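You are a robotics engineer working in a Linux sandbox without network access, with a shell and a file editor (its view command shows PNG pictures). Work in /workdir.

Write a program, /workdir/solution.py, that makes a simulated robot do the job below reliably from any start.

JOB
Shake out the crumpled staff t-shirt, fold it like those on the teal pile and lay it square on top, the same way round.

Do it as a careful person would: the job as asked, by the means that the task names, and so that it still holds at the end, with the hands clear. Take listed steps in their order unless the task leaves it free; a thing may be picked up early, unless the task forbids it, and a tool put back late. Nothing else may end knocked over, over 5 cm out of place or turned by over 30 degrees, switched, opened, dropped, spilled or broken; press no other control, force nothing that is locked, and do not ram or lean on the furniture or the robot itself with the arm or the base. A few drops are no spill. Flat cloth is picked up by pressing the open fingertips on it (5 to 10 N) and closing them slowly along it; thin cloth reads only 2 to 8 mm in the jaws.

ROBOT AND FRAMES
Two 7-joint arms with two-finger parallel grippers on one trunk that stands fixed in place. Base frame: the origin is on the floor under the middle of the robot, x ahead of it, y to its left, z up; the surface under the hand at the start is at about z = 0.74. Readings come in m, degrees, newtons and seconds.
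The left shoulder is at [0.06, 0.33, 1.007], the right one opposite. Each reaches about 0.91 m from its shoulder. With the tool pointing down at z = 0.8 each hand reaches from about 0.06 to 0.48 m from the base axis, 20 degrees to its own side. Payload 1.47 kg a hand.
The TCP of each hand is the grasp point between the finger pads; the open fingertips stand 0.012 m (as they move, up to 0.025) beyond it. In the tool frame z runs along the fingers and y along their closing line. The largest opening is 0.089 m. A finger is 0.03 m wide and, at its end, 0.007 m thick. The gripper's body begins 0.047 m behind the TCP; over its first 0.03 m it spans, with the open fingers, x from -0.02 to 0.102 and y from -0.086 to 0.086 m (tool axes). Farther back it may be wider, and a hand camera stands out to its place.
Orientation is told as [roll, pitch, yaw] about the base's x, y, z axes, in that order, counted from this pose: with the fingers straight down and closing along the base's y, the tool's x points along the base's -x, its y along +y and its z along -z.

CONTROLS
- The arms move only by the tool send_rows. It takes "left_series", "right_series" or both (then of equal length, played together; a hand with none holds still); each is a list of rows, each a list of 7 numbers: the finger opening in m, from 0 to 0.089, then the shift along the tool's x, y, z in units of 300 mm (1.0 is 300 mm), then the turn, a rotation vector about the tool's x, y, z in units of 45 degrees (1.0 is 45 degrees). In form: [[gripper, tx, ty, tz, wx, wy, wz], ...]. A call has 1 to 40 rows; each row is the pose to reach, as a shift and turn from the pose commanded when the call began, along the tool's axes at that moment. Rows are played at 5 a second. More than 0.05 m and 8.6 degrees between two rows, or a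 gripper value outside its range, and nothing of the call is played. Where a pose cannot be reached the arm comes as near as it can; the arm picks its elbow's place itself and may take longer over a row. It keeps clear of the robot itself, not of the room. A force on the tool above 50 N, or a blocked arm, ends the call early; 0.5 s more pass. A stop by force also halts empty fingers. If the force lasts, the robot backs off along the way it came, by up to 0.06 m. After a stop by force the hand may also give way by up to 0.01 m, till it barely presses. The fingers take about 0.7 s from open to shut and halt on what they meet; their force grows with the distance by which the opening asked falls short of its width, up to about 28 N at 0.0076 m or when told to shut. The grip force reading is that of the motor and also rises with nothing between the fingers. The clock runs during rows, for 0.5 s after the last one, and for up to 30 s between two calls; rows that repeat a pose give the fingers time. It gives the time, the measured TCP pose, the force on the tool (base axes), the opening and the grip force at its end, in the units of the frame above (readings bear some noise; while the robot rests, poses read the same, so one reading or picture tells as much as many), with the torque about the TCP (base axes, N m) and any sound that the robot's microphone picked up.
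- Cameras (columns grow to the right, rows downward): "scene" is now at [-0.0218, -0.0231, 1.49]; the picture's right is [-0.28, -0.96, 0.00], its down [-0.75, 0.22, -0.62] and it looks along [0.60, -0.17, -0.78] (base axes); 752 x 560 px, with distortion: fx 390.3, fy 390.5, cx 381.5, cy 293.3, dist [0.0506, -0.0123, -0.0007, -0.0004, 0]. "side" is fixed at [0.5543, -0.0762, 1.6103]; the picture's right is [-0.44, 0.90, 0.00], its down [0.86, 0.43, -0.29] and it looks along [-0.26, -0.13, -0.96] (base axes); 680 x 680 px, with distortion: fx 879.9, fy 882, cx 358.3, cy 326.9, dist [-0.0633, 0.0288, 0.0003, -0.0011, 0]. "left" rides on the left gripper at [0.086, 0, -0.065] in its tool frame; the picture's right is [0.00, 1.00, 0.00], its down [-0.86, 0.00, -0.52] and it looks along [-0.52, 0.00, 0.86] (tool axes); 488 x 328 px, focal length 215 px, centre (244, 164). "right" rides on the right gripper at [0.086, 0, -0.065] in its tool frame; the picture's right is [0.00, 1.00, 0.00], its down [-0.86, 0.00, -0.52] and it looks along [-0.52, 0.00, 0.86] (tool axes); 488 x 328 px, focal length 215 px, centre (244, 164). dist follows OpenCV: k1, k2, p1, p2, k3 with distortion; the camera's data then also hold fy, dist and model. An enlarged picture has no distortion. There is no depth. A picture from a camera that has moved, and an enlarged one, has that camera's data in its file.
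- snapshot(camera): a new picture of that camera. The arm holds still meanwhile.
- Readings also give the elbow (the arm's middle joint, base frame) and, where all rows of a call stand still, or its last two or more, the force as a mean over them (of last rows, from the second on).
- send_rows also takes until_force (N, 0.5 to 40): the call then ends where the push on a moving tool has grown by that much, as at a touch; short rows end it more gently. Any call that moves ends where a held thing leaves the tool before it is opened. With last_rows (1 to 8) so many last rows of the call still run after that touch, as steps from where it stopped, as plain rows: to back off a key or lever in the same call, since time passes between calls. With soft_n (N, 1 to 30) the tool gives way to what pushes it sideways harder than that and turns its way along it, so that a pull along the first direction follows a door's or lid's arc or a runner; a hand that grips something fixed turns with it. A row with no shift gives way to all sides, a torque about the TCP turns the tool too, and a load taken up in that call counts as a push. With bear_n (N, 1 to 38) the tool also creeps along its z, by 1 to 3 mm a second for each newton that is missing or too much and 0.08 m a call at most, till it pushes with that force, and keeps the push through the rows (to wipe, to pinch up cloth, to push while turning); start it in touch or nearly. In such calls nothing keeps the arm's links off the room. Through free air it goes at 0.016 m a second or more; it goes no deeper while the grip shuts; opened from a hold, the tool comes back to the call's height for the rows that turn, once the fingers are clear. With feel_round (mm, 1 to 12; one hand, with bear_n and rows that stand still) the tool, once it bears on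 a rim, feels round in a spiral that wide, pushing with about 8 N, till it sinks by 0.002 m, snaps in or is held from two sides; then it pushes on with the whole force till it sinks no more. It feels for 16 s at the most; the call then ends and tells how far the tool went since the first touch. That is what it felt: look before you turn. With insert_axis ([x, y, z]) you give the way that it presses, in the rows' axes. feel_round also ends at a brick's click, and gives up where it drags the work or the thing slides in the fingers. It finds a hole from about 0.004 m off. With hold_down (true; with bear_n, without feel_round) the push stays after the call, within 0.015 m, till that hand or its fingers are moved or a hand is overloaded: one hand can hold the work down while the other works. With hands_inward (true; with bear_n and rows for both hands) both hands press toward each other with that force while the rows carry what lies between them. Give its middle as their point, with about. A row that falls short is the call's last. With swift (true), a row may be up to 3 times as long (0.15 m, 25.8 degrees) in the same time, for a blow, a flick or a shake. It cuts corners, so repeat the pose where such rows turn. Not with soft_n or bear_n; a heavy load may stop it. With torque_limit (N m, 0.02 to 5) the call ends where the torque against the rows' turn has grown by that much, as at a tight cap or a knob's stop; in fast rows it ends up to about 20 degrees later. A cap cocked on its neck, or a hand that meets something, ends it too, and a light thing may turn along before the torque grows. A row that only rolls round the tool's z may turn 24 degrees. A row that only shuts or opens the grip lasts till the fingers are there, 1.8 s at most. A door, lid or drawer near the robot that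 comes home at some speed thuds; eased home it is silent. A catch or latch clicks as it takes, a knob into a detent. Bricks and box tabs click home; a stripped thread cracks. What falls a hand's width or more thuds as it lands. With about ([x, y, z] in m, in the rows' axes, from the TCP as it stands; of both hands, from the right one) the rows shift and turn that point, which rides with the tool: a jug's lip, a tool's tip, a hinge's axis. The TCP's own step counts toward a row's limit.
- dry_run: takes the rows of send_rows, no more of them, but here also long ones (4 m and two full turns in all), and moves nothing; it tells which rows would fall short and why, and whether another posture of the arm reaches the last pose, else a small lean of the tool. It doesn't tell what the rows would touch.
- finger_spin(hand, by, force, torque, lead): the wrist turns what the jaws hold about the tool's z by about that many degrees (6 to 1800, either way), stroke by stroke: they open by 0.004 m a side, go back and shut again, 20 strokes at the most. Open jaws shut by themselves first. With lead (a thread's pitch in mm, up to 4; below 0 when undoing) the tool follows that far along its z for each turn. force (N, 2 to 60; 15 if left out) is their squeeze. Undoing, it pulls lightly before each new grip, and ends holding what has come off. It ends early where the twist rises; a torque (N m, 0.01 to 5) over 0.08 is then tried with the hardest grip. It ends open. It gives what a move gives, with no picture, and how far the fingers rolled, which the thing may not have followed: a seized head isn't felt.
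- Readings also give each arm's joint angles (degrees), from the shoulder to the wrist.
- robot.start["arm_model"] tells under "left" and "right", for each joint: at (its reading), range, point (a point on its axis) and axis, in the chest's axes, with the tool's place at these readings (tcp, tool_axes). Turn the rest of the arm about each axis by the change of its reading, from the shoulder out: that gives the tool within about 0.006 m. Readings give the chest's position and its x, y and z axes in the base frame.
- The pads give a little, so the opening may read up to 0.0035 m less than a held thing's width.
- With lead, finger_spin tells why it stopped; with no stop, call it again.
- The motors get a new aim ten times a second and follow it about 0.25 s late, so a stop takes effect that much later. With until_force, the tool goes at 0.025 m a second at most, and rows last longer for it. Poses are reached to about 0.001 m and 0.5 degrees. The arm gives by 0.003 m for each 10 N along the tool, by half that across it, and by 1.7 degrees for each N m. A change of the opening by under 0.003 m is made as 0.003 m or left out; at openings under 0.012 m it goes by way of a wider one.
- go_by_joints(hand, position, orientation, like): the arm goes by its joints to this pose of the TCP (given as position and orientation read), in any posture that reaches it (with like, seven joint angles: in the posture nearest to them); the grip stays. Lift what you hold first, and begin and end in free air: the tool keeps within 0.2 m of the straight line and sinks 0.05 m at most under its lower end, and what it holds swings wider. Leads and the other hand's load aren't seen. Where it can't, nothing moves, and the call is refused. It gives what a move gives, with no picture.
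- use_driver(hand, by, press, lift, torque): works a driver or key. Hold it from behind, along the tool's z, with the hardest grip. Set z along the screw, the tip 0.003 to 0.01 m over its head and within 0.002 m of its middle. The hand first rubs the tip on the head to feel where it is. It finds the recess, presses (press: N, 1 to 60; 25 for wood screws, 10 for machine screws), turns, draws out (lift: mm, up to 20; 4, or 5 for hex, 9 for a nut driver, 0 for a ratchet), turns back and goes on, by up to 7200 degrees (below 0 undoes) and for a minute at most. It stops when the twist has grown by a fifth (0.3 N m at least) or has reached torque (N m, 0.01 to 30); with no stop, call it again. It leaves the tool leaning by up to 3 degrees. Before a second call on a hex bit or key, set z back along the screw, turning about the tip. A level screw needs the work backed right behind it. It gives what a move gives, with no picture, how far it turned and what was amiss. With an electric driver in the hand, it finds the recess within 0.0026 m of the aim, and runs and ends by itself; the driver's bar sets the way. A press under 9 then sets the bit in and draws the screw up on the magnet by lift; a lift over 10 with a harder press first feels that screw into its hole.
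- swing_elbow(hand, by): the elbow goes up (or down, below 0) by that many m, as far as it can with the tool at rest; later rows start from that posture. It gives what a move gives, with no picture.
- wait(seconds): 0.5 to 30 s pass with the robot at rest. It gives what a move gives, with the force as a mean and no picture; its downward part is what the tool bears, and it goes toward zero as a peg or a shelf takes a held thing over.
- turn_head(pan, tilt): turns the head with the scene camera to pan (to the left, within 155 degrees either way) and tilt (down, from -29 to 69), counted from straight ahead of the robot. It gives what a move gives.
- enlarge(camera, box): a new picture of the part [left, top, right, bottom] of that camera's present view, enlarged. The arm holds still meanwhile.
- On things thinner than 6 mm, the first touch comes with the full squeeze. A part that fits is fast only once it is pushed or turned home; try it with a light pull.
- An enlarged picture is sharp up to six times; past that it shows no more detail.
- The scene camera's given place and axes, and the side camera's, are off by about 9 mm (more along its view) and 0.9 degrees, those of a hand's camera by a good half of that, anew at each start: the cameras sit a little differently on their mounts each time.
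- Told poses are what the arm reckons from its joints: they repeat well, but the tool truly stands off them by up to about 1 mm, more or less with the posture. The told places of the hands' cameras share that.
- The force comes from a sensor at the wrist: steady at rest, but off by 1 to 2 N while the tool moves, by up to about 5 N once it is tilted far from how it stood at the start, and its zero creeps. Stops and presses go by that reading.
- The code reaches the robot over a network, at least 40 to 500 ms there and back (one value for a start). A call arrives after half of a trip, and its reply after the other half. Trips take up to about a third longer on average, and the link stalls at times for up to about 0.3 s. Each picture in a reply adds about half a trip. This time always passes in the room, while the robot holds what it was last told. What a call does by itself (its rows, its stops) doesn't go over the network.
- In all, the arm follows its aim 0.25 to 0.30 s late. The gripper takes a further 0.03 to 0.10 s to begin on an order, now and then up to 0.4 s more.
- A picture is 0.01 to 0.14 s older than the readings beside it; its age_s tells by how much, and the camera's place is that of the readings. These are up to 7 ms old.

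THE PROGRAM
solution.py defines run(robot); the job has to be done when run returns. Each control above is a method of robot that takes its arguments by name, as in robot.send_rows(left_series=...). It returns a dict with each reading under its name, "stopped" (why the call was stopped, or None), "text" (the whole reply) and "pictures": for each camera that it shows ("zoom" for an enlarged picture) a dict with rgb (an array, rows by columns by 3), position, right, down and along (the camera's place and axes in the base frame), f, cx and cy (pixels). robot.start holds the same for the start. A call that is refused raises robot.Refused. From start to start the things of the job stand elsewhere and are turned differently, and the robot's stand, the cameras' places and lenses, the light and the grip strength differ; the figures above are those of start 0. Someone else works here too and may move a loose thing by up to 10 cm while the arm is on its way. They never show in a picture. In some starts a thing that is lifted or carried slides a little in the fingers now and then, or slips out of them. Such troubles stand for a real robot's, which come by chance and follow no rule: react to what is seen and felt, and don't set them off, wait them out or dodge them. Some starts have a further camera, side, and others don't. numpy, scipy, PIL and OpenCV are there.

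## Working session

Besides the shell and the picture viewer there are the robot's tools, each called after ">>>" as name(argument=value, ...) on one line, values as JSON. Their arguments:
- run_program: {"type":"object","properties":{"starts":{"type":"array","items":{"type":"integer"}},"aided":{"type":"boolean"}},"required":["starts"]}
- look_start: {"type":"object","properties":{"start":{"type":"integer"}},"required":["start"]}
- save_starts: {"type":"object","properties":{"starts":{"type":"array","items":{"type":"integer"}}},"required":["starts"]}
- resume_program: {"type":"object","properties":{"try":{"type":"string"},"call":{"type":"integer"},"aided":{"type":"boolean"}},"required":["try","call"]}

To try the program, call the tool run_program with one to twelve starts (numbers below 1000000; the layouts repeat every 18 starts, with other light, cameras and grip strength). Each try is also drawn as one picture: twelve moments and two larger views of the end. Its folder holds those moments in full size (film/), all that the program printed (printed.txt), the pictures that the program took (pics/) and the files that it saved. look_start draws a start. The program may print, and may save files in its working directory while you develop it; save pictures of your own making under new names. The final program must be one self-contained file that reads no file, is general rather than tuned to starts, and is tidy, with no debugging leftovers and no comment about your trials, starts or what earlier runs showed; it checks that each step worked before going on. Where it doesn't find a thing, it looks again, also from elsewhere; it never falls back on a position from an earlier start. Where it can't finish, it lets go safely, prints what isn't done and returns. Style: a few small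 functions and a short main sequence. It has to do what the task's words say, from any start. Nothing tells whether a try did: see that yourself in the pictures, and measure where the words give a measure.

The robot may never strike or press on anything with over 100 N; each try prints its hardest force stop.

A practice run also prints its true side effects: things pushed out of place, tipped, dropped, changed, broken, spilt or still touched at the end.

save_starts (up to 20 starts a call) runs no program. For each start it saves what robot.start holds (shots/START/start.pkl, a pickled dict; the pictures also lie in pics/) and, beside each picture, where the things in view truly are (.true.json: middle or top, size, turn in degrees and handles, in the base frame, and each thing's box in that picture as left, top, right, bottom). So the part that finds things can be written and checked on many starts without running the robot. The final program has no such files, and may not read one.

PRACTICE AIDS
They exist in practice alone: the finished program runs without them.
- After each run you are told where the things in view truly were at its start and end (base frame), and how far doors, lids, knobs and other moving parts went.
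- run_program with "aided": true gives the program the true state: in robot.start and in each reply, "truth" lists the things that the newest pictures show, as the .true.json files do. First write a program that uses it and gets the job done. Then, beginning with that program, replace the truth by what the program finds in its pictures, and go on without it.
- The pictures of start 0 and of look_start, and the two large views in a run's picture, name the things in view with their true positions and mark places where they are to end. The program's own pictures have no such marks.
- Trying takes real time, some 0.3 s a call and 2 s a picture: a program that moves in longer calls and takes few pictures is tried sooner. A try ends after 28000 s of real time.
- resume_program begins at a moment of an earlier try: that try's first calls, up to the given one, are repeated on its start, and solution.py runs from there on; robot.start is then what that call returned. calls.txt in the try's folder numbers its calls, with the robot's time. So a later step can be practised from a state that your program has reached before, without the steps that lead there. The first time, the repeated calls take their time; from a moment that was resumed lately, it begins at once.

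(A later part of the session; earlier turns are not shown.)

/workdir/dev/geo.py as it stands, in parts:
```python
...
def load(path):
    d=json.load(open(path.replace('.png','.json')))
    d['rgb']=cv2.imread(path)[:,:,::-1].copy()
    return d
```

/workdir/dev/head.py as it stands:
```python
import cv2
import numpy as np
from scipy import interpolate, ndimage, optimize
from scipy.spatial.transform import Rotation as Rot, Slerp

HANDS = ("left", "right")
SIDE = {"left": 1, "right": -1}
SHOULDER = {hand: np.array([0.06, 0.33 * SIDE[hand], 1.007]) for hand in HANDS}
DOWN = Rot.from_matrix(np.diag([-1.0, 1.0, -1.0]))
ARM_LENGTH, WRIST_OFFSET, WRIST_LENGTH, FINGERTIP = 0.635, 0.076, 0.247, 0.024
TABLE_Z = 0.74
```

```bash
cd /workdir && ls runs | tail -14; cat dev/fin.py dev/kv.py dev/sum.sh dev/lib.py; python3 dev/fin.py 012 "[48,42,47,44,3,40]"; nproc
```

```text
011_start49
011_start52
012_start1
012_start13
012_start3
012_start38
012_start40
012_start42
012_start44
012_start45
012_start47
012_start48
012_start5
012_start52
"""fin.py RUN "[starts]" [tag]: top view of the finished fold with the pile's outline"""
exec(open('/workdir/dev/lib.py').read())
run,starts=sys.argv[1],eval(sys.argv[2]); tag=sys.argv[3] if len(sys.argv)>3 else 'dz'; ims=[]
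for s in starts:
    try: pic=kf(run,s,tag)
    except IndexError: continue
    L=open(f'/workdir/runs/{run}_start{s}/log.txt').read()
    fr=np.array(eval(re.findall(r'^pile (\[.*?\])',L,re.M)[-1] if tag!='ez' else re.findall(r'^scene (\[.*?\])',L,re.M)[-1])); r=0.001
    v,u=np.meshgrid(np.arange(-0.235,0.235,r),np.arange(-0.2,0.2,r),indexing='ij')
    P=on_table(fr,np.stack([u,v],-1)); uv=project(pic,np.concatenate([P,np.full(P.shape[:2]+(1,),0.795)],-1)).astype(np.float32)
    im=cv2.remap(np.ascontiguousarray(pic['rgb']),uv,None,cv2.INTER_CUBIC)[:,:,::-1].copy()
    cv2.rectangle(im,(200-135,235-183),(200+135,235+167),(0,0,255),1); cv2.putText(im,str(s),(3,14),0,0.5,(0,255,255),1); ims.append(im)
sheet(ims,4)
"""kv.py RUN "[starts]" tag,tag [opts]: top views of kept pictures -> dev/m.png"""
import sys,glob; sys.path.insert(0,'/workdir/dev')
from geo import *
def kload(f):
    d=pickle.load(open(f,'rb')); d['rgb']=cv2.imdecode(d['rgb'],1); return d
def kv(run,starts,tags,res=0.0028,x0=0.14,x1=0.98,w=1.0,z=0.745,cols=1,raw=(),auto=False,out='/workdir/dev/m.png'):
    rows=[]
    for s in starts:
        row=[]
        for t in tags:
            t0,_,i=t.partition(':'); fs=sorted(glob.glob(f'/workdir/runs/{run}_start{s}/k???_{t0}.pkl')); H=len(np.arange(x1,x0,-res)); W=int(w/res)
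            try: f=fs[int(i or -1)]
            except IndexError: row.append(np.zeros((H,W,3),np.uint8)); continue
            d=kload(f)
            if t0 in raw: im=cv2.resize(d['rgb'],(W,H),interpolation=cv2.INTER_AREA)
            else:
                v=topview(d,z,0.15,1.0,-0.9,0.9,0.01).astype(float); m=(v[...,1]-v[...,0])/(v[...,1]+v[...,0]+20)>0.08
                n,L,st,c=cv2.connectedComponentsWithStats(m.astype(np.uint8)); ok=[j for j in range(1,n) if st[j,4]>150]
                j=min(ok,key=lambda j:c[j,0]) if ok else 0; yc=0.9-(st[j,0]+st[j,2]/2)*0.01; xc=1.0-(st[j,1]+st[j,3]/2)*0.01; dx=xc-(x0+x1)/2 if auto else 0
                im=cv2.resize(topview(d,z,x0+dx,x1+dx,yc-w/2,yc+w/2,res),(W,H))
            im=im[:,:,::-1].copy(); cv2.putText(im,f'{s}:{f.split("/")[-1][1:-4]}',(3,14),0,0.5,(0,255,255),1); row.append(im)
        rows.append(np.hstack(row))
    while len(rows)%cols: rows.append(np.zeros_like(rows[0]))
    cv2.imwrite(out,np.vstack([np.hstack(rows[i:i+cols]) for i in range(0,len(rows),cols)]))
if __name__=='__main__':
    kv(sys.argv[1],eval(sys.argv[2]),sys.argv[3].split(','),**(eval('dict(%s)'%sys.argv[4]) if len(sys.argv)>4 else {}))
#!/bin/bash
r=$1; shift
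for s in "$@"; do f=/workdir/runs/${r}_start$s/log.txt; echo "== $s $(head -1 $f | tr -d "'")"; grep "^span\|^hem\|^missed\|untwist\|^line\|^pile\|^aside" $f | cut -c1-100 | tr '\n' ';'; echo; grep -A30 "^aside" $f | grep send_rows | sed -n '3,5p' | cut -c1-150; done
import pickle,glob,re,time,json,sys
exec(open('/workdir/dev/head.py').read()+open('/workdir/dev/see.py').read())
def kload(f):
    d=pickle.load(open(f,'rb')); d['rgb']=cv2.imdecode(d['rgb'],1); return d
def kf(run,s,tag,i=-1): return kload(sorted(glob.glob(f'/workdir/runs/{run}_start{s}/k???_{tag}.pkl'))[i])
PILE={0:(.475,-.574),1:(.425,-.424),2:(.475,-.524),3:(.475,-.474),4:(.425,-.424),5:(.425,-.424),6:(.425,-.224),7:(.475,-.574),8:(.575,-.574),9:(.525,-.524),10:(.425,-.324),11:(.425,-.524),12:(.625,-.624),13:(.525,-.474),16:(.425,-.324),17:(.575,-.574)}
def px(p): p=np.asarray(p); return np.stack([(p[...,1]-MAP_Y[0,0])/CELL,(p[...,0]-MAP_X[0,0])/CELL],-1)
def dots(im,P,c,r=1):
    for q in px(P).reshape(-1,2): cv2.circle(im,(int(round(q[0])),int(round(q[1]))),r,c,-1)
def crop(im,c,w=0.9,h=0.8,t='',k=1.0):
    q=px(c); W,H=int(w/CELL),int(h/CELL); o=cv2.getRectSubPix(im,(W,H),(float(q[0]),float(q[1])))[::-1,::-1,::-1].copy()
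    if k!=1: o=cv2.resize(o,None,fx=k,fy=k,interpolation=cv2.INTER_AREA if k<1 else cv2.INTER_CUBIC)
    cv2.putText(o,t,(3,14),0,0.45,(0,255,255),1); return o
def sheet(ims,cols,out='/workdir/dev/m.png'):
    while len(ims)%cols: ims=ims+[np.zeros_like(ims[0])]
    cv2.imwrite(out,np.vstack([np.hstack(ims[i:i+cols]) for i in range(0,len(ims),cols)]))
2
```

View /workdir/dev/m.png

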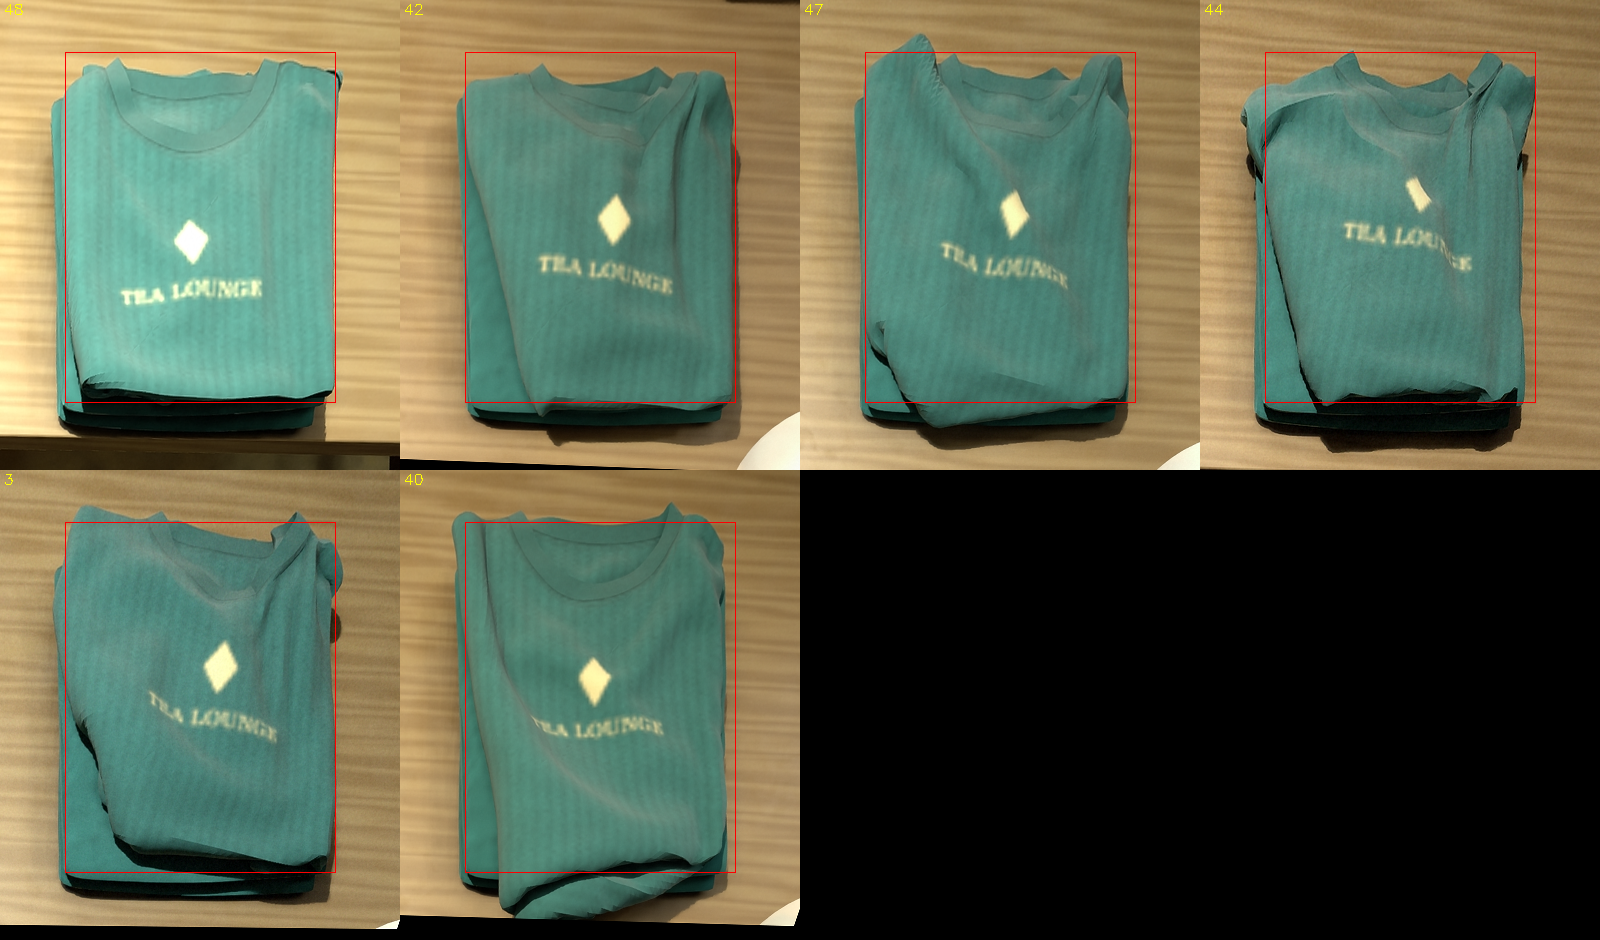

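```bash
cd /workdir && python3 dev/kv.py 012 "[48,42,47,44]" pushed,up,hang2,down "res=0.002,w=0.8,x0=0.15,x1=0.8,raw=('hang2','up','down')"; dev/sum.sh 012 48 42 47 44; ls runs/012_start48 runs/012_start48/film runs/012_start48/pics | head -80
```

```text
== 48 12 {yaw: 180, inset: 0.012, wn: 0.04, sweep: 0, mid: 0.345, still: 1, step: 0.08, shakes2: 1, land: -0.02, pull: 0.003, bite: 0.035, f: 7, u: (0.132, 0.122), end: 0.112, ll: 20, w: 0.05}
span 0.636;hem [1.085, -0.063, 177.393] 0.003 0.418;pile [0.568, -0.247, 180.895];line [0.574, 0.152, 179.284] [0.419, 0.022] [0.751, 0.028];aside 36.0;
60 send_rows 162.8 r43 | l [0.433, 0.02, 0.746] F[0.0, 0.5, 7.4] o0.0067 | r [0.72, 0.039, 0.752] F[1.6, -0.2, 7.4] o0.0052 
61 send_rows 165.5 r98 | l [0.431, 0.022, 0.797] F[-4.4, 0.8, -10.0] o0.0049 | r [0.717, 0.039, 0.79] F[-0.8, 0.3, -0.5] o0.0043 
63 send_rows 168.9 r71 | l [0.416, 0.023, 1.299] F[1.0, 1.0, -1.0] o0.0043 | r [0.705, 0.035, 1.298] F[-2.3, 0.3, -1.9] o0.0041 
== 42 6 {yaw: 180, inset: 0.008, wn: 0.05, sweep: 0, mid: 0.355, still: 1, step: 0.08, shakes2: 0, land: 0.01, pull: 0.003, bite: 0.045, f: 7, u: (0.132, 0.122), end: 0.112, ll: 20, w: 0.06}
span 0.631;hem [1.077, 0.345, 178.911] 0.003 0.41;untwist refused right;pile [0.413, -0.178, 180.895];line [0.428, 0.264, 181.79] [0.279, 0.127] [0.601, 0.147];aside 0.0;
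57 send_rows 176.3 r41 | l [0.288, 0.126, 0.746] F[0.3, -0.3, 7.1] o0.0078 | r [0.559, 0.148, 0.746] F[0.7, -1.0, 7.2] o0.0041 
58 send_rows 177.9 r19 | l [0.286, 0.127, 0.797] F[0.4, -0.1, -0.7] o0.007 | r [0.556, 0.147, 0.793] F[-0.5, 0.2, -0.1] o0.0041 
60 send_rows 183.0 r57 | l [0.251, 0.124, 1.299] F[0.8, -0.1, -1.2] o0.0067 | r [0.525, 0.139, 1.299] F[-0.3, 0.2, -0.3] o0.0041 
== 47 11 {yaw: 180, inset: 0.015, wn: 0.03, sweep: 0, mid: 0.35, still: 1, step: 0.035, shakes2: 1, land: -0.02, pull: 0.003, bite: 0.04, f: 7, u: (0.132, 0.122), end: 0.112, ll: 20, w: 0.055}
span 0.649;hem [1.046, 0.032, 178.533] 0.004 0.422;pile [0.438, -0.181, 180.895];line [0.424, 0.246, 180.716] [0.271, 0.112] [0.605, 0.126];aside 0.0;
61 send_rows 165.7 r41 | l [0.287, 0.111, 0.746] F[-0.4, 0.6, 8.0] o0.0077 | r [0.569, 0.126, 0.745] F[1.0, -0.8, 7.0] o0.0035 
62 send_rows 167.3 r17 | l [0.285, 0.111, 0.797] F[0.3, 0.1, -0.4] o0.0068 | r [0.566, 0.126, 0.794] F[-0.2, 0.2, -0.2] o0.0035 
64 send_rows 171.3 r34 | l [0.283, 0.113, 1.299] F[0.3, -0.3, -1.1] o0.0064 | r [0.567, 0.127, 1.3] F[-0.5, 0.1, -0.8] o0.0035 
== 44 8 {yaw: 180, inset: 0.015, wn: 0.04, sweep: 0, mid: 0.355, still: 1, step: 0.08, shakes2: 0, land: -0.005, pull: 0.003, bite: 0.045, f: 7, u: (0.132, 0.122), end: 0.112, ll: 20, w: 0.06}
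span 0.604;hem [1.025, -0.021, 176.168] 0.005 0.422;pile [0.556, -0.228, 181.79];line [0.524, 0.198, 181.432] [0.365, 0.062] [0.699, 0.08];aside 15.0;
59 send_rows 166.9 r42 | l [0.382, 0.061, 0.745] F[-0.4, -0.2, 7.3] o0.0043 | r [0.657, 0.085, 0.748] F[1.4, -0.2, 6.7] o0.004 
60 send_rows 168.5 r19 | l [0.38, 0.062, 0.796] F[0.2, 0.3, -0.3] o0.004 | r [0.654, 0.084, 0.792] F[-0.4, 0.0, -0.4] o0.0036 
62 send_rows 172.4 r48 | l [0.401, 0.063, 1.299] F[0.7, -0.2, -0.8] o0.004 | r [0.678, 0.081, 1.299] F[-0.8, 0.4, -0.6] o0.0036 
runs/012_start48:
calls.txt
film
film.png
k012_scene.pkl
k013_lay.pkl
k021_rope.pkl
k034_lay.pkl
k043_hang.pkl
k049_half.pkl
k055_pushed.pkl
k062_up.pkl
k065_hang2.pkl
k068_down.pkl
k074_done.pkl
k075_dz.pkl
log.txt
pics
printed.txt
solution.py

runs/012_start48/film:
00_0s.png
01_14s.png
02_20s.png
03_38s.png
04_53s.png
05_79s.png
06_95s.png
07_117s.png
08_143s.png
09_166s.png
10_182s.png
11_197s.png

runs/012_start48/pics:
000_left.json
000_left.png
000_right.json
000_right.png
000_scene.json
000_scene.png
000_side.json
000_side.png
005_scene.json
005_scene.png
007_zoom.json
007_zoom.png
008_zoom.json
008_zoom.png
011_zoom.json
011_zoom.png
012_zoom.json
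012_zoom.png
015_scene.json
015_scene.png
016_scene.json
016_scene.png
028_scene.json
028_scene.png
046_scene.json
046_scene.png
058_scene.json
058_scene.png
065_scene.json
065_scene.png
072_scene.json
072_scene.png
080_scene.json
080_scene.png
083_scene.json
083_scene.png
087_scene.json
087_scene.png
094_scene.json
094_scene.png
095_zoom.json
095_zoom.png
```

View /workdir/dev/m.png

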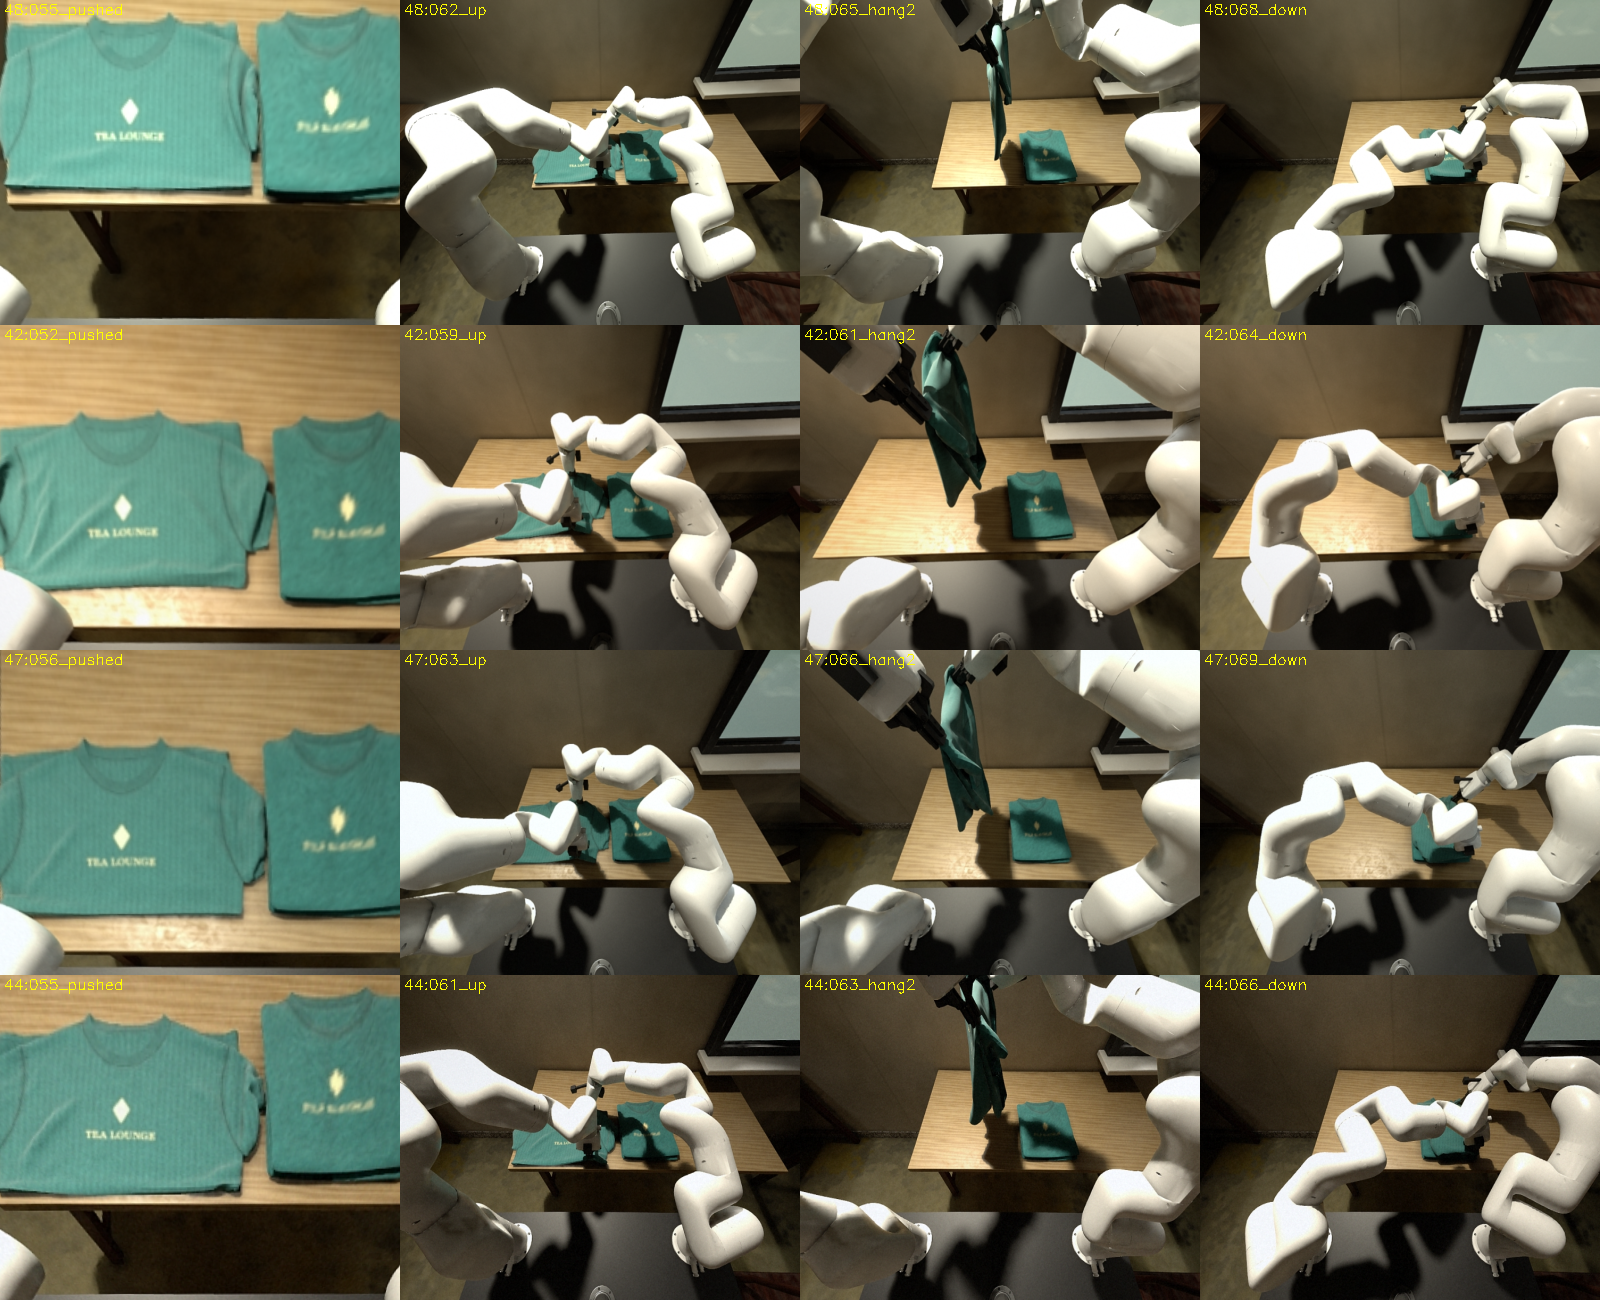

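```bash
cd /workdir && cat shots/12/*scene*.true.json 2>/dev/null | head -c 3000 || ls shots/12; ls shots/12 shots/12/pics; tail -25 runs/012_start48/log.txt; cat /tmp/w/t.py; cat dev/fake2.py dev/mk.sh
```

```text
shots/12:
pics
start.pkl

shots/12/pics:
000_left.json
000_left.png
000_left.true.json
000_right.json
000_right.png
000_right.true.json
000_scene.json
000_scene.png
000_scene.true.json
000_side.json
000_side.png
000_side.true.json
60 send_rows 162.8 r43 | l [0.433, 0.02, 0.746] F[0.0, 0.5, 7.4] o0.0067 | r [0.72, 0.039, 0.752] F[1.6, -0.2, 7.4] o0.0052 
61 send_rows 165.5 r98 | l [0.431, 0.022, 0.797] F[-4.4, 0.8, -10.0] o0.0049 | r [0.717, 0.039, 0.79] F[-0.8, 0.3, -0.5] o0.0043 
62 snapshot 165.5 r5 | l [0.431, 0.022, 0.797] F[-4.4, 0.8, -10.0] o0.0049 | r [0.717, 0.039, 0.79] F[-0.8, 0.3, -0.5] o0.0043 
   TRUE [[0.735, 0.388, 0.742], [0.735, -0.029, 0.742], [0.578, -0.091, 0.741], [0.575, 0.401, 0.728]] [0.743, 0.14, 0.748] 0.46 0.811
KEEP up
63 send_rows 168.9 r71 | l [0.416, 0.023, 1.299] F[1.0, 1.0, -1.0] o0.0043 | r [0.705, 0.035, 1.298] F[-2.3, 0.3, -1.9] o0.0041 
64 send_rows 171.3 r25 | l [0.414, 0.022, 1.299] F[0.7, 1.0, -1.2] o0.0043 | r [0.705, 0.036, 1.299] F[-2.1, 0.0, -1.0] o0.0041 
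65 snapshot 171.3 r2 | l [0.414, 0.022, 1.299] F[0.7, 1.0, -1.2] o0.0043 | r [0.705, 0.036, 1.299] F[-2.1, 0.0, -1.0] o0.0041 
   TRUE [[0.73, 0.015, 0.933], [0.736, -0.009, 1.23], [0.592, -0.028, 1.093], [0.608, 0.038, 0.812]] [0.716, 0.045, 1.186] 0.08 1.309
KEEP hang2
66 send_rows 174.9 r33 | l [0.423, -0.349, 1.269] F[1.4, 1.7, -1.7] o0.0041 | r [0.711, -0.335, 1.27] F[-4.0, 0.2, -0.9] o0.0041 
67 send_rows 181.8 r63 | l [0.419, -0.362, 0.805] F[0.0, 1.0, 0.5] o0.0035 | r [0.714, -0.345, 0.803] F[-0.9, 0.9, 0.5] o0.0035 
68 snapshot 181.8 r3 | l [0.419, -0.362, 0.805] F[0.0, 1.0, 0.5] o0.0035 | r [0.714, -0.345, 0.803] F[-0.9, 0.9, 0.5] o0.0035 
   TRUE [[0.724, -0.245, 0.781], [0.743, -0.323, 0.781], [0.607, -0.189, 0.79], [0.616, -0.328, 0.78]] [0.727, -0.239, 0.794] 0.26 0.823
KEEP down
69 send_rows 183.3 r10 | l [0.419, -0.361, 0.805] F[-0.6, 0.5, 0.0] o0.0296 | r [0.714, -0.345, 0.804] F[-0.3, 0.3, 0.0] o0.0296 
70 send_rows 186.8 r10 | l [0.419, -0.047, 1.0] F[-0.4, 0.5, -0.1] o0.0296 | r [0.714, -0.248, 1.0] F[-0.5, 0.1, -0.8] o0.0296 
71 send_rows 192.7 r4 | l [0.22, 0.6, 1.081] F[-0.5, 0.0, 0.1] o0.0513 | r [0.221, -0.6, 1.078] F[0.1, 0.3, -0.3] o0.0496 
72 go_by_joints 194.9 r3 | l [0.22, 0.6, 1.081] F[-0.4, 0.1, 0.3] o0.0513 | r [0.221, -0.6, 1.078] F[-0.1, 0.6, -0.2] o0.0496 
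73 go_by_joints 196.4 r1 | l [0.22, 0.6, 1.081] F[-0.3, 0.0, 0.5] o0.0513 | r [0.221, -0.601, 1.078] F[-0.3, 0.3, -0.2] o0.0496 
74 snapshot 196.4 r2 | l [0.22, 0.6, 1.081] F[-0.3, 0.0, 0.5] o0.0513 | r [0.221, -0.601, 1.078] F[-0.3, 0.3, -0.2] o0.0496 
   TRUE [[0.724, -0.246, 0.781], [0.743, -0.323, 0.781], [0.607, -0.189, 0.789], [0.616, -0.328, 0.78]] [0.727, -0.238, 0.794] 0.26 0.822
KEEP done
75 enlarge 196.4 r1 | l [0.22, 0.6, 1.081] F[-0.3, 0.0, 0.5] o0.0513 | r [0.221, -0.601, 1.078] F[-0.3, 0.3, -0.2] o0.0496 
KEEP dz
exec(open('/workdir/dev/fake2.py').read())
for k in [5,6,16,3,2,13,9,8,12]:
    r=fake.Fake(k); px,py=S.PILE[k]; chk=Check(); old=watch(chk); S.Rig.wall=px+0.465
    S.calibrate=lambda g,p: None
    def init(s,rig):
        s.top=0.779; s.pile=np.array([px-0.015,py,180.]); s.size=np.array([0.264,0.335]); s.near,s.far,s.left=px-0.23,px+0.47,py+1.024; s.right=py+0.142
        s.home=s.pile.copy(); s.work=np.array([np.clip(s.pile[0],0.45,0.56),np.interp(s.pile[0],[0.41,0.61],[-0.18,-0.25])]); global SC; SC=s
    S.Scene.__init__=init
    S.find_pile=lambda g,s,t: g.look()
    xe=px-0.235; yc=py+0.572; end=min(xe+0.61,0.85)
    def rect(fr,w,l): return S.on_table(np.array(fr),[(-w,-l),(w,-l),(w,l),(-w,l)])
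    def seq():
        yield rect([xe+0.25,py+0.48,0],0.12,0.12); yield rect([xe+0.2,yc,0],0.3,0.06)
        yield np.array([(end,yc+.38),(end,yc-.38),(end-.3,yc-.05),(end-.3,yc-.16),(end-.38,yc-.15),(end-.33,yc+.15)])
        sh=S.on_table(np.array([end+0.19,yc,180]),S.EDGE); sh[:,0]=np.minimum(sh[:,0],end+0.02); yield sh
        yield rect([max(xe+0.025,0.3)+0.16,SC.work[1]+0.45,180],0.24,0.16)
    it=seq()
    def cloth(s,pic,z=0): m=paint(next(it)); return m,m
    S.Scene.cloth=cloth
    S.run(r); S.Rig.play=old; print(k,r.r['clock'],{a:round(float(v),3) for a,v in chk.w.items() if v<0.01},[l for l in open('log.txt') if 'aside' in l][-1:])
"""kinematic stand-in with a painted top view: checks row limits, reach, shoulder clearance, hand distance"""
import sys; sys.path[:0]=['/workdir','/workdir/dev']
import solution as S, fake, numpy as np, cv2, pickle, glob
from scipy.spatial.transform import Rotation as Rot
def paint(poly):
    m=np.zeros(S.MAP_X.shape,np.uint8); q=np.stack([(poly[:,1]-S.MAP_Y[0,0])/S.CELL,(poly[:,0]-S.MAP_X[0,0])/S.CELL],1)
    cv2.fillPoly(m,[np.round(q).astype(np.int32)],1); return m>0
def seg(a,b,c,d):
    t=np.linspace(0,1,15)[:,None]; P=a+t*(b-a); Q=c+t*(d-c); return np.linalg.norm(P[:,None]-Q[None],axis=2).min()
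def links(h,tcp,ax):
    z=ax.apply([0,0,1]); w=tcp-0.247*z; s=S.SHOULDER[h]; o=s-w; o-=z*(o@z); j=w+0.076*o/np.linalg.norm(o)
    d=np.linalg.norm(j-s); a=(0.298**2-0.351**2+d*d)/(2*d); e=(j-s)/d; up=np.array([0,0,1.])-e*e[2]; up/=np.linalg.norm(up)
    el=s+a*e+up*np.sqrt(max(0.298**2-a*a,0))
    return [(tcp-0.05*z,w-0.04*z),(w,j),(j,el),(el,s)],d
class Check:
    def __init__(s): s.w={}
    def note(s,key,val,tag):
        if (key,tag) not in s.w or val<s.w[key,tag]: s.w[key,tag]=val
def watch(chk):
    play=S.Rig.play
    def p(self,paths,**kw):
        import inspect; names=[f.function for f in inspect.stack()]; tag=[n for n in names if n not in('p','move','together','grip','pinch','park')][0]
        for i in range(len(next(iter(paths.values())))):
            L={}
            for h in S.HANDS:
                tcp,ax=paths[h][i][:2] if h in paths else self.pose(h)
                L[h],d=links(h,tcp,ax); chk.note('reach',0.645-d,tag)
                if tcp[2]<1.15: chk.note('base',np.linalg.norm(tcp[:2]-S.SHOULDER[h][:2])-0.21,tag)
                yaw=S.heading(ax.apply([1,0,0])); chk.note('wall',self.wall-max(tcp[0]+ax.apply([x,y,-0.07])[0] for x in(-0.02,0.11) for y in(-0.086,0.086)),tag)
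            chk.note('arms',min(seg(*a,*b) for a in L['left'] for b in L['right'])-0.14,tag)
        return play(self,paths,**kw)
    S.Rig.play=p; return play
S.PILE={0:(.475,-.574),1:(.425,-.424),2:(.475,-.524),3:(.475,-.474),4:(.425,-.424),5:(.425,-.424),6:(.425,-.224),7:(.475,-.574),8:(.575,-.574),9:(.525,-.524),10:(.425,-.324),11:(.425,-.524),12:(.625,-.624),13:(.525,-.474),16:(.425,-.324),17:(.575,-.574)}
#!/bin/bash
cd /workdir; cat "$@" > /workdir/solution.py; python3 -m py_compile solution.py; date
```

```bash
cd /workdir && python3 -c "
import json
for t in json.load(open('shots/12/pics/000_scene.true.json')) if isinstance(json.load(open('shots/12/pics/000_scene.true.json')),list) else [json.load(open('shots/12/pics/000_scene.true.json'))]: print(t)
"; cat runs/012_start48/printed.txt | tail -20; tail -5 runs/012_start48/calls.txt | cut -c1-300
```

```text
{'time_s': 0.0, 'things': [{'name': 'teal staff t-shirt', 'centre': [0.654, -0.165, 0.782], 'corners': [[0.77, -0.22, 0.751], [0.655, -0.014, 0.748], [0.579, -0.026, 0.747], [0.566, -0.262, 0.763]], 'top_z': 0.869, 'own_corners': [[0.649, -0.102, 0.742], [0.57, -0.128, 0.741], [0.664, -0.236, 0.741], [0.604, -0.02, 0.741]], 'lies_open': 0.13, 'neck': [0.68, -0.171, 0.748], 'box': [355, 251, 455, 333]}, {'name': 'folded teal t-shirt', 'centre': [0.625, -0.624, 0.769], 'size': [0.286, 0.372, 0.02], 'yaw': -89.0, 'tilt': 0, 'foot_top_z': [0.76, 0.779], 'box': [522, 241, 670, 340]}]}
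71 192.7 s send_rows
72 194.9 s go_by_joints
73 196.4 s go_by_joints
74 196.5 s snapshot
75 196.7 s enlarge
```

View /workdir/runs/012_start48/film.png

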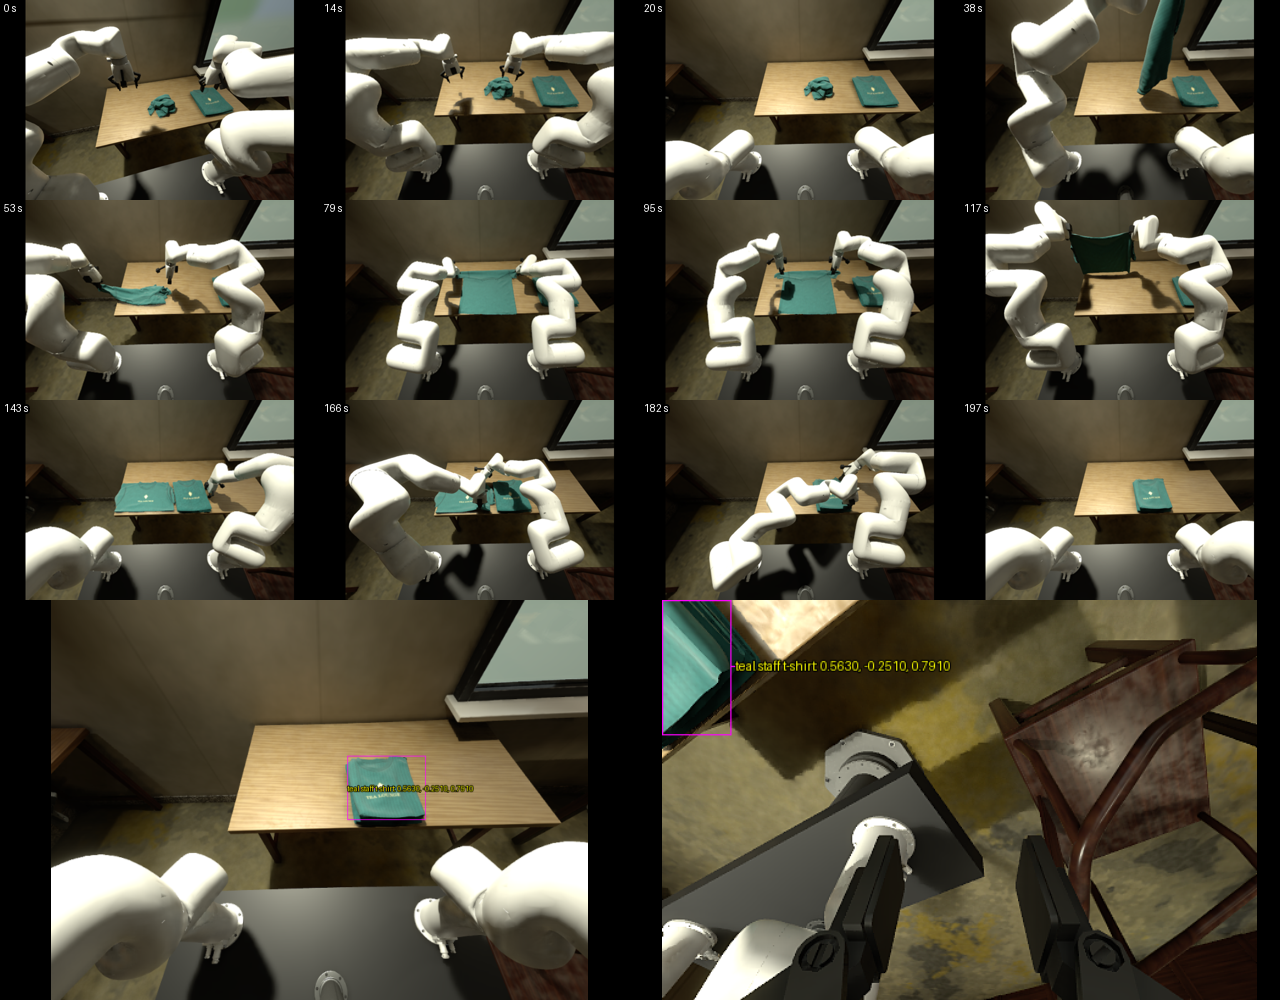

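```bash
cd /workdir && python3 dev/kv.py 012 "[45,1,13,38,5,52]" rope,diag,lay,half "res=0.0028,w=1.1,x0=0.14,x1=0.98"; dev/sum.sh 012 45 1 13 38 5 52 3 40| grep -v send_rows
```

```text
== 45 9 {yaw: 180, inset: 0.015, wn: 0.055, sweep: 0, mid: 0.35, still: 1, step: 0.035, shakes2: 1, land: 0.01, pull: 0.008, bite: 0.04, f: 7, u: (0.132, 0.122), end: 0.112, ll: 20, w: 0.055}
span 0.656;hem [1.205, -0.027, 174.59] 0.013 0.227;
== 1 1 {yaw: 90, inset: 0.008, wn: 0.04, sweep: 0, mid: 0.35, still: 1, step: 0.035, shakes2: 1, land: -0.005, pull: 0.008, bite: 0.04, f: 7, u: (0.132, 0.122), end: 0.112, ll: 20, w: 0.055}
span 0.673;hem [1.198, 0.061, 172.269] 0.013 0.254;
== 13 13 {yaw: 180, inset: 0.01, wn: 0.035, sweep: 0, mid: 0.345, still: 1, step: 0.08, shakes2: 1, land: 0.01, pull: 0.008, bite: 0.035, f: 7, u: (0.132, 0.122), end: 0.112, ll: 20, w: 0.05}
span 0.723;span 0.624;hem [1.173, 0.086, 184.194] 0.005 0.32;
== 38 2 {yaw: 180, inset: 0.022, wn: 0.04, sweep: 0, mid: 0.355, still: 1, step: 0.035, shakes2: 0, land: -0.02, pull: 0.008, bite: 0.045, f: 7, u: (0.132, 0.122), end: 0.112, ll: 20, w: 0.06}
span 0.648;hem [1.043, 0.049, 179.759] 0.003 0.416;pile [0.452, -0.197, 181.79];line [0.424, 0.238, 180.0] [0.259, 0.106] [0.6, 0.116];aside 0.0;
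== 5 5 {yaw: 135, inset: 0.012, wn: 0.04, sweep: 0, mid: 0.355, still: 1, step: 0.035, shakes2: 0, land: 0.01, pull: 0.003, bite: 0.045, f: 7, u: (0.132, 0.122), end: 0.112, ll: 20, w: 0.06}
span 0.671;hem [1.057, 0.156, 179.581] 0.002 0.415;pile [0.425, -0.185, 180.895];line [0.419, 0.248, 180.358] [0.263, 0.115] [0.599, 0.127];aside 0.0;
== 52 16 {yaw: 90, inset: 0.002, wn: 0.035, sweep: 1, mid: 0.345, still: 1, step: 0.08, shakes2: 1, land: -0.005, pull: 0.008, bite: 0.035, f: 7, u: (0.132, 0.122), end: 0.112, ll: 20, w: 0.05}
span 0.649;hem [1.059, 0.251, 178.749] 0.003 0.414;untwist refused right;pile [0.424, -0.178, 181.789];line [0.408, 0.258, 180.716] [0.267, 0.124] [0.595, 0.138];aside 0.0;
== 3 3 {yaw: 180, inset: 0.015, wn: 0.04, sweep: 0, mid: 0.355, still: 1, step: 0.08, shakes2: 0, land: -0.02, pull: 0.008, bite: 0.045, f: 7, u: (0.132, 0.122), end: 0.112, ll: 20, w: 0.06}
span 0.671;hem [1.048, 0.104, 178.282] 0.003 0.414;pile [0.456, -0.197, 181.343];line [0.426, 0.242, 180.716] [0.265, 0.108] [0.601, 0.122];aside 0.0;
== 40 4 {yaw: 180, inset: 0.015, wn: 0.04, sweep: 0, mid: 0.355, still: 1, step: 0.035, shakes2: 0, land: -0.005, pull: 0.003, bite: 0.045, f: 7, u: (0.132, 0.122), end: 0.112, ll: 20, w: 0.06}
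span 0.748;span 0.651;hem [1.107, 0.112, 178.717] 0.004 0.379;pile [0.425, -0.184, 181.678];line [0.434, 0.274, 177.138] [0.261, 0.151] [0.605, 0.143];aside 0.0;
```

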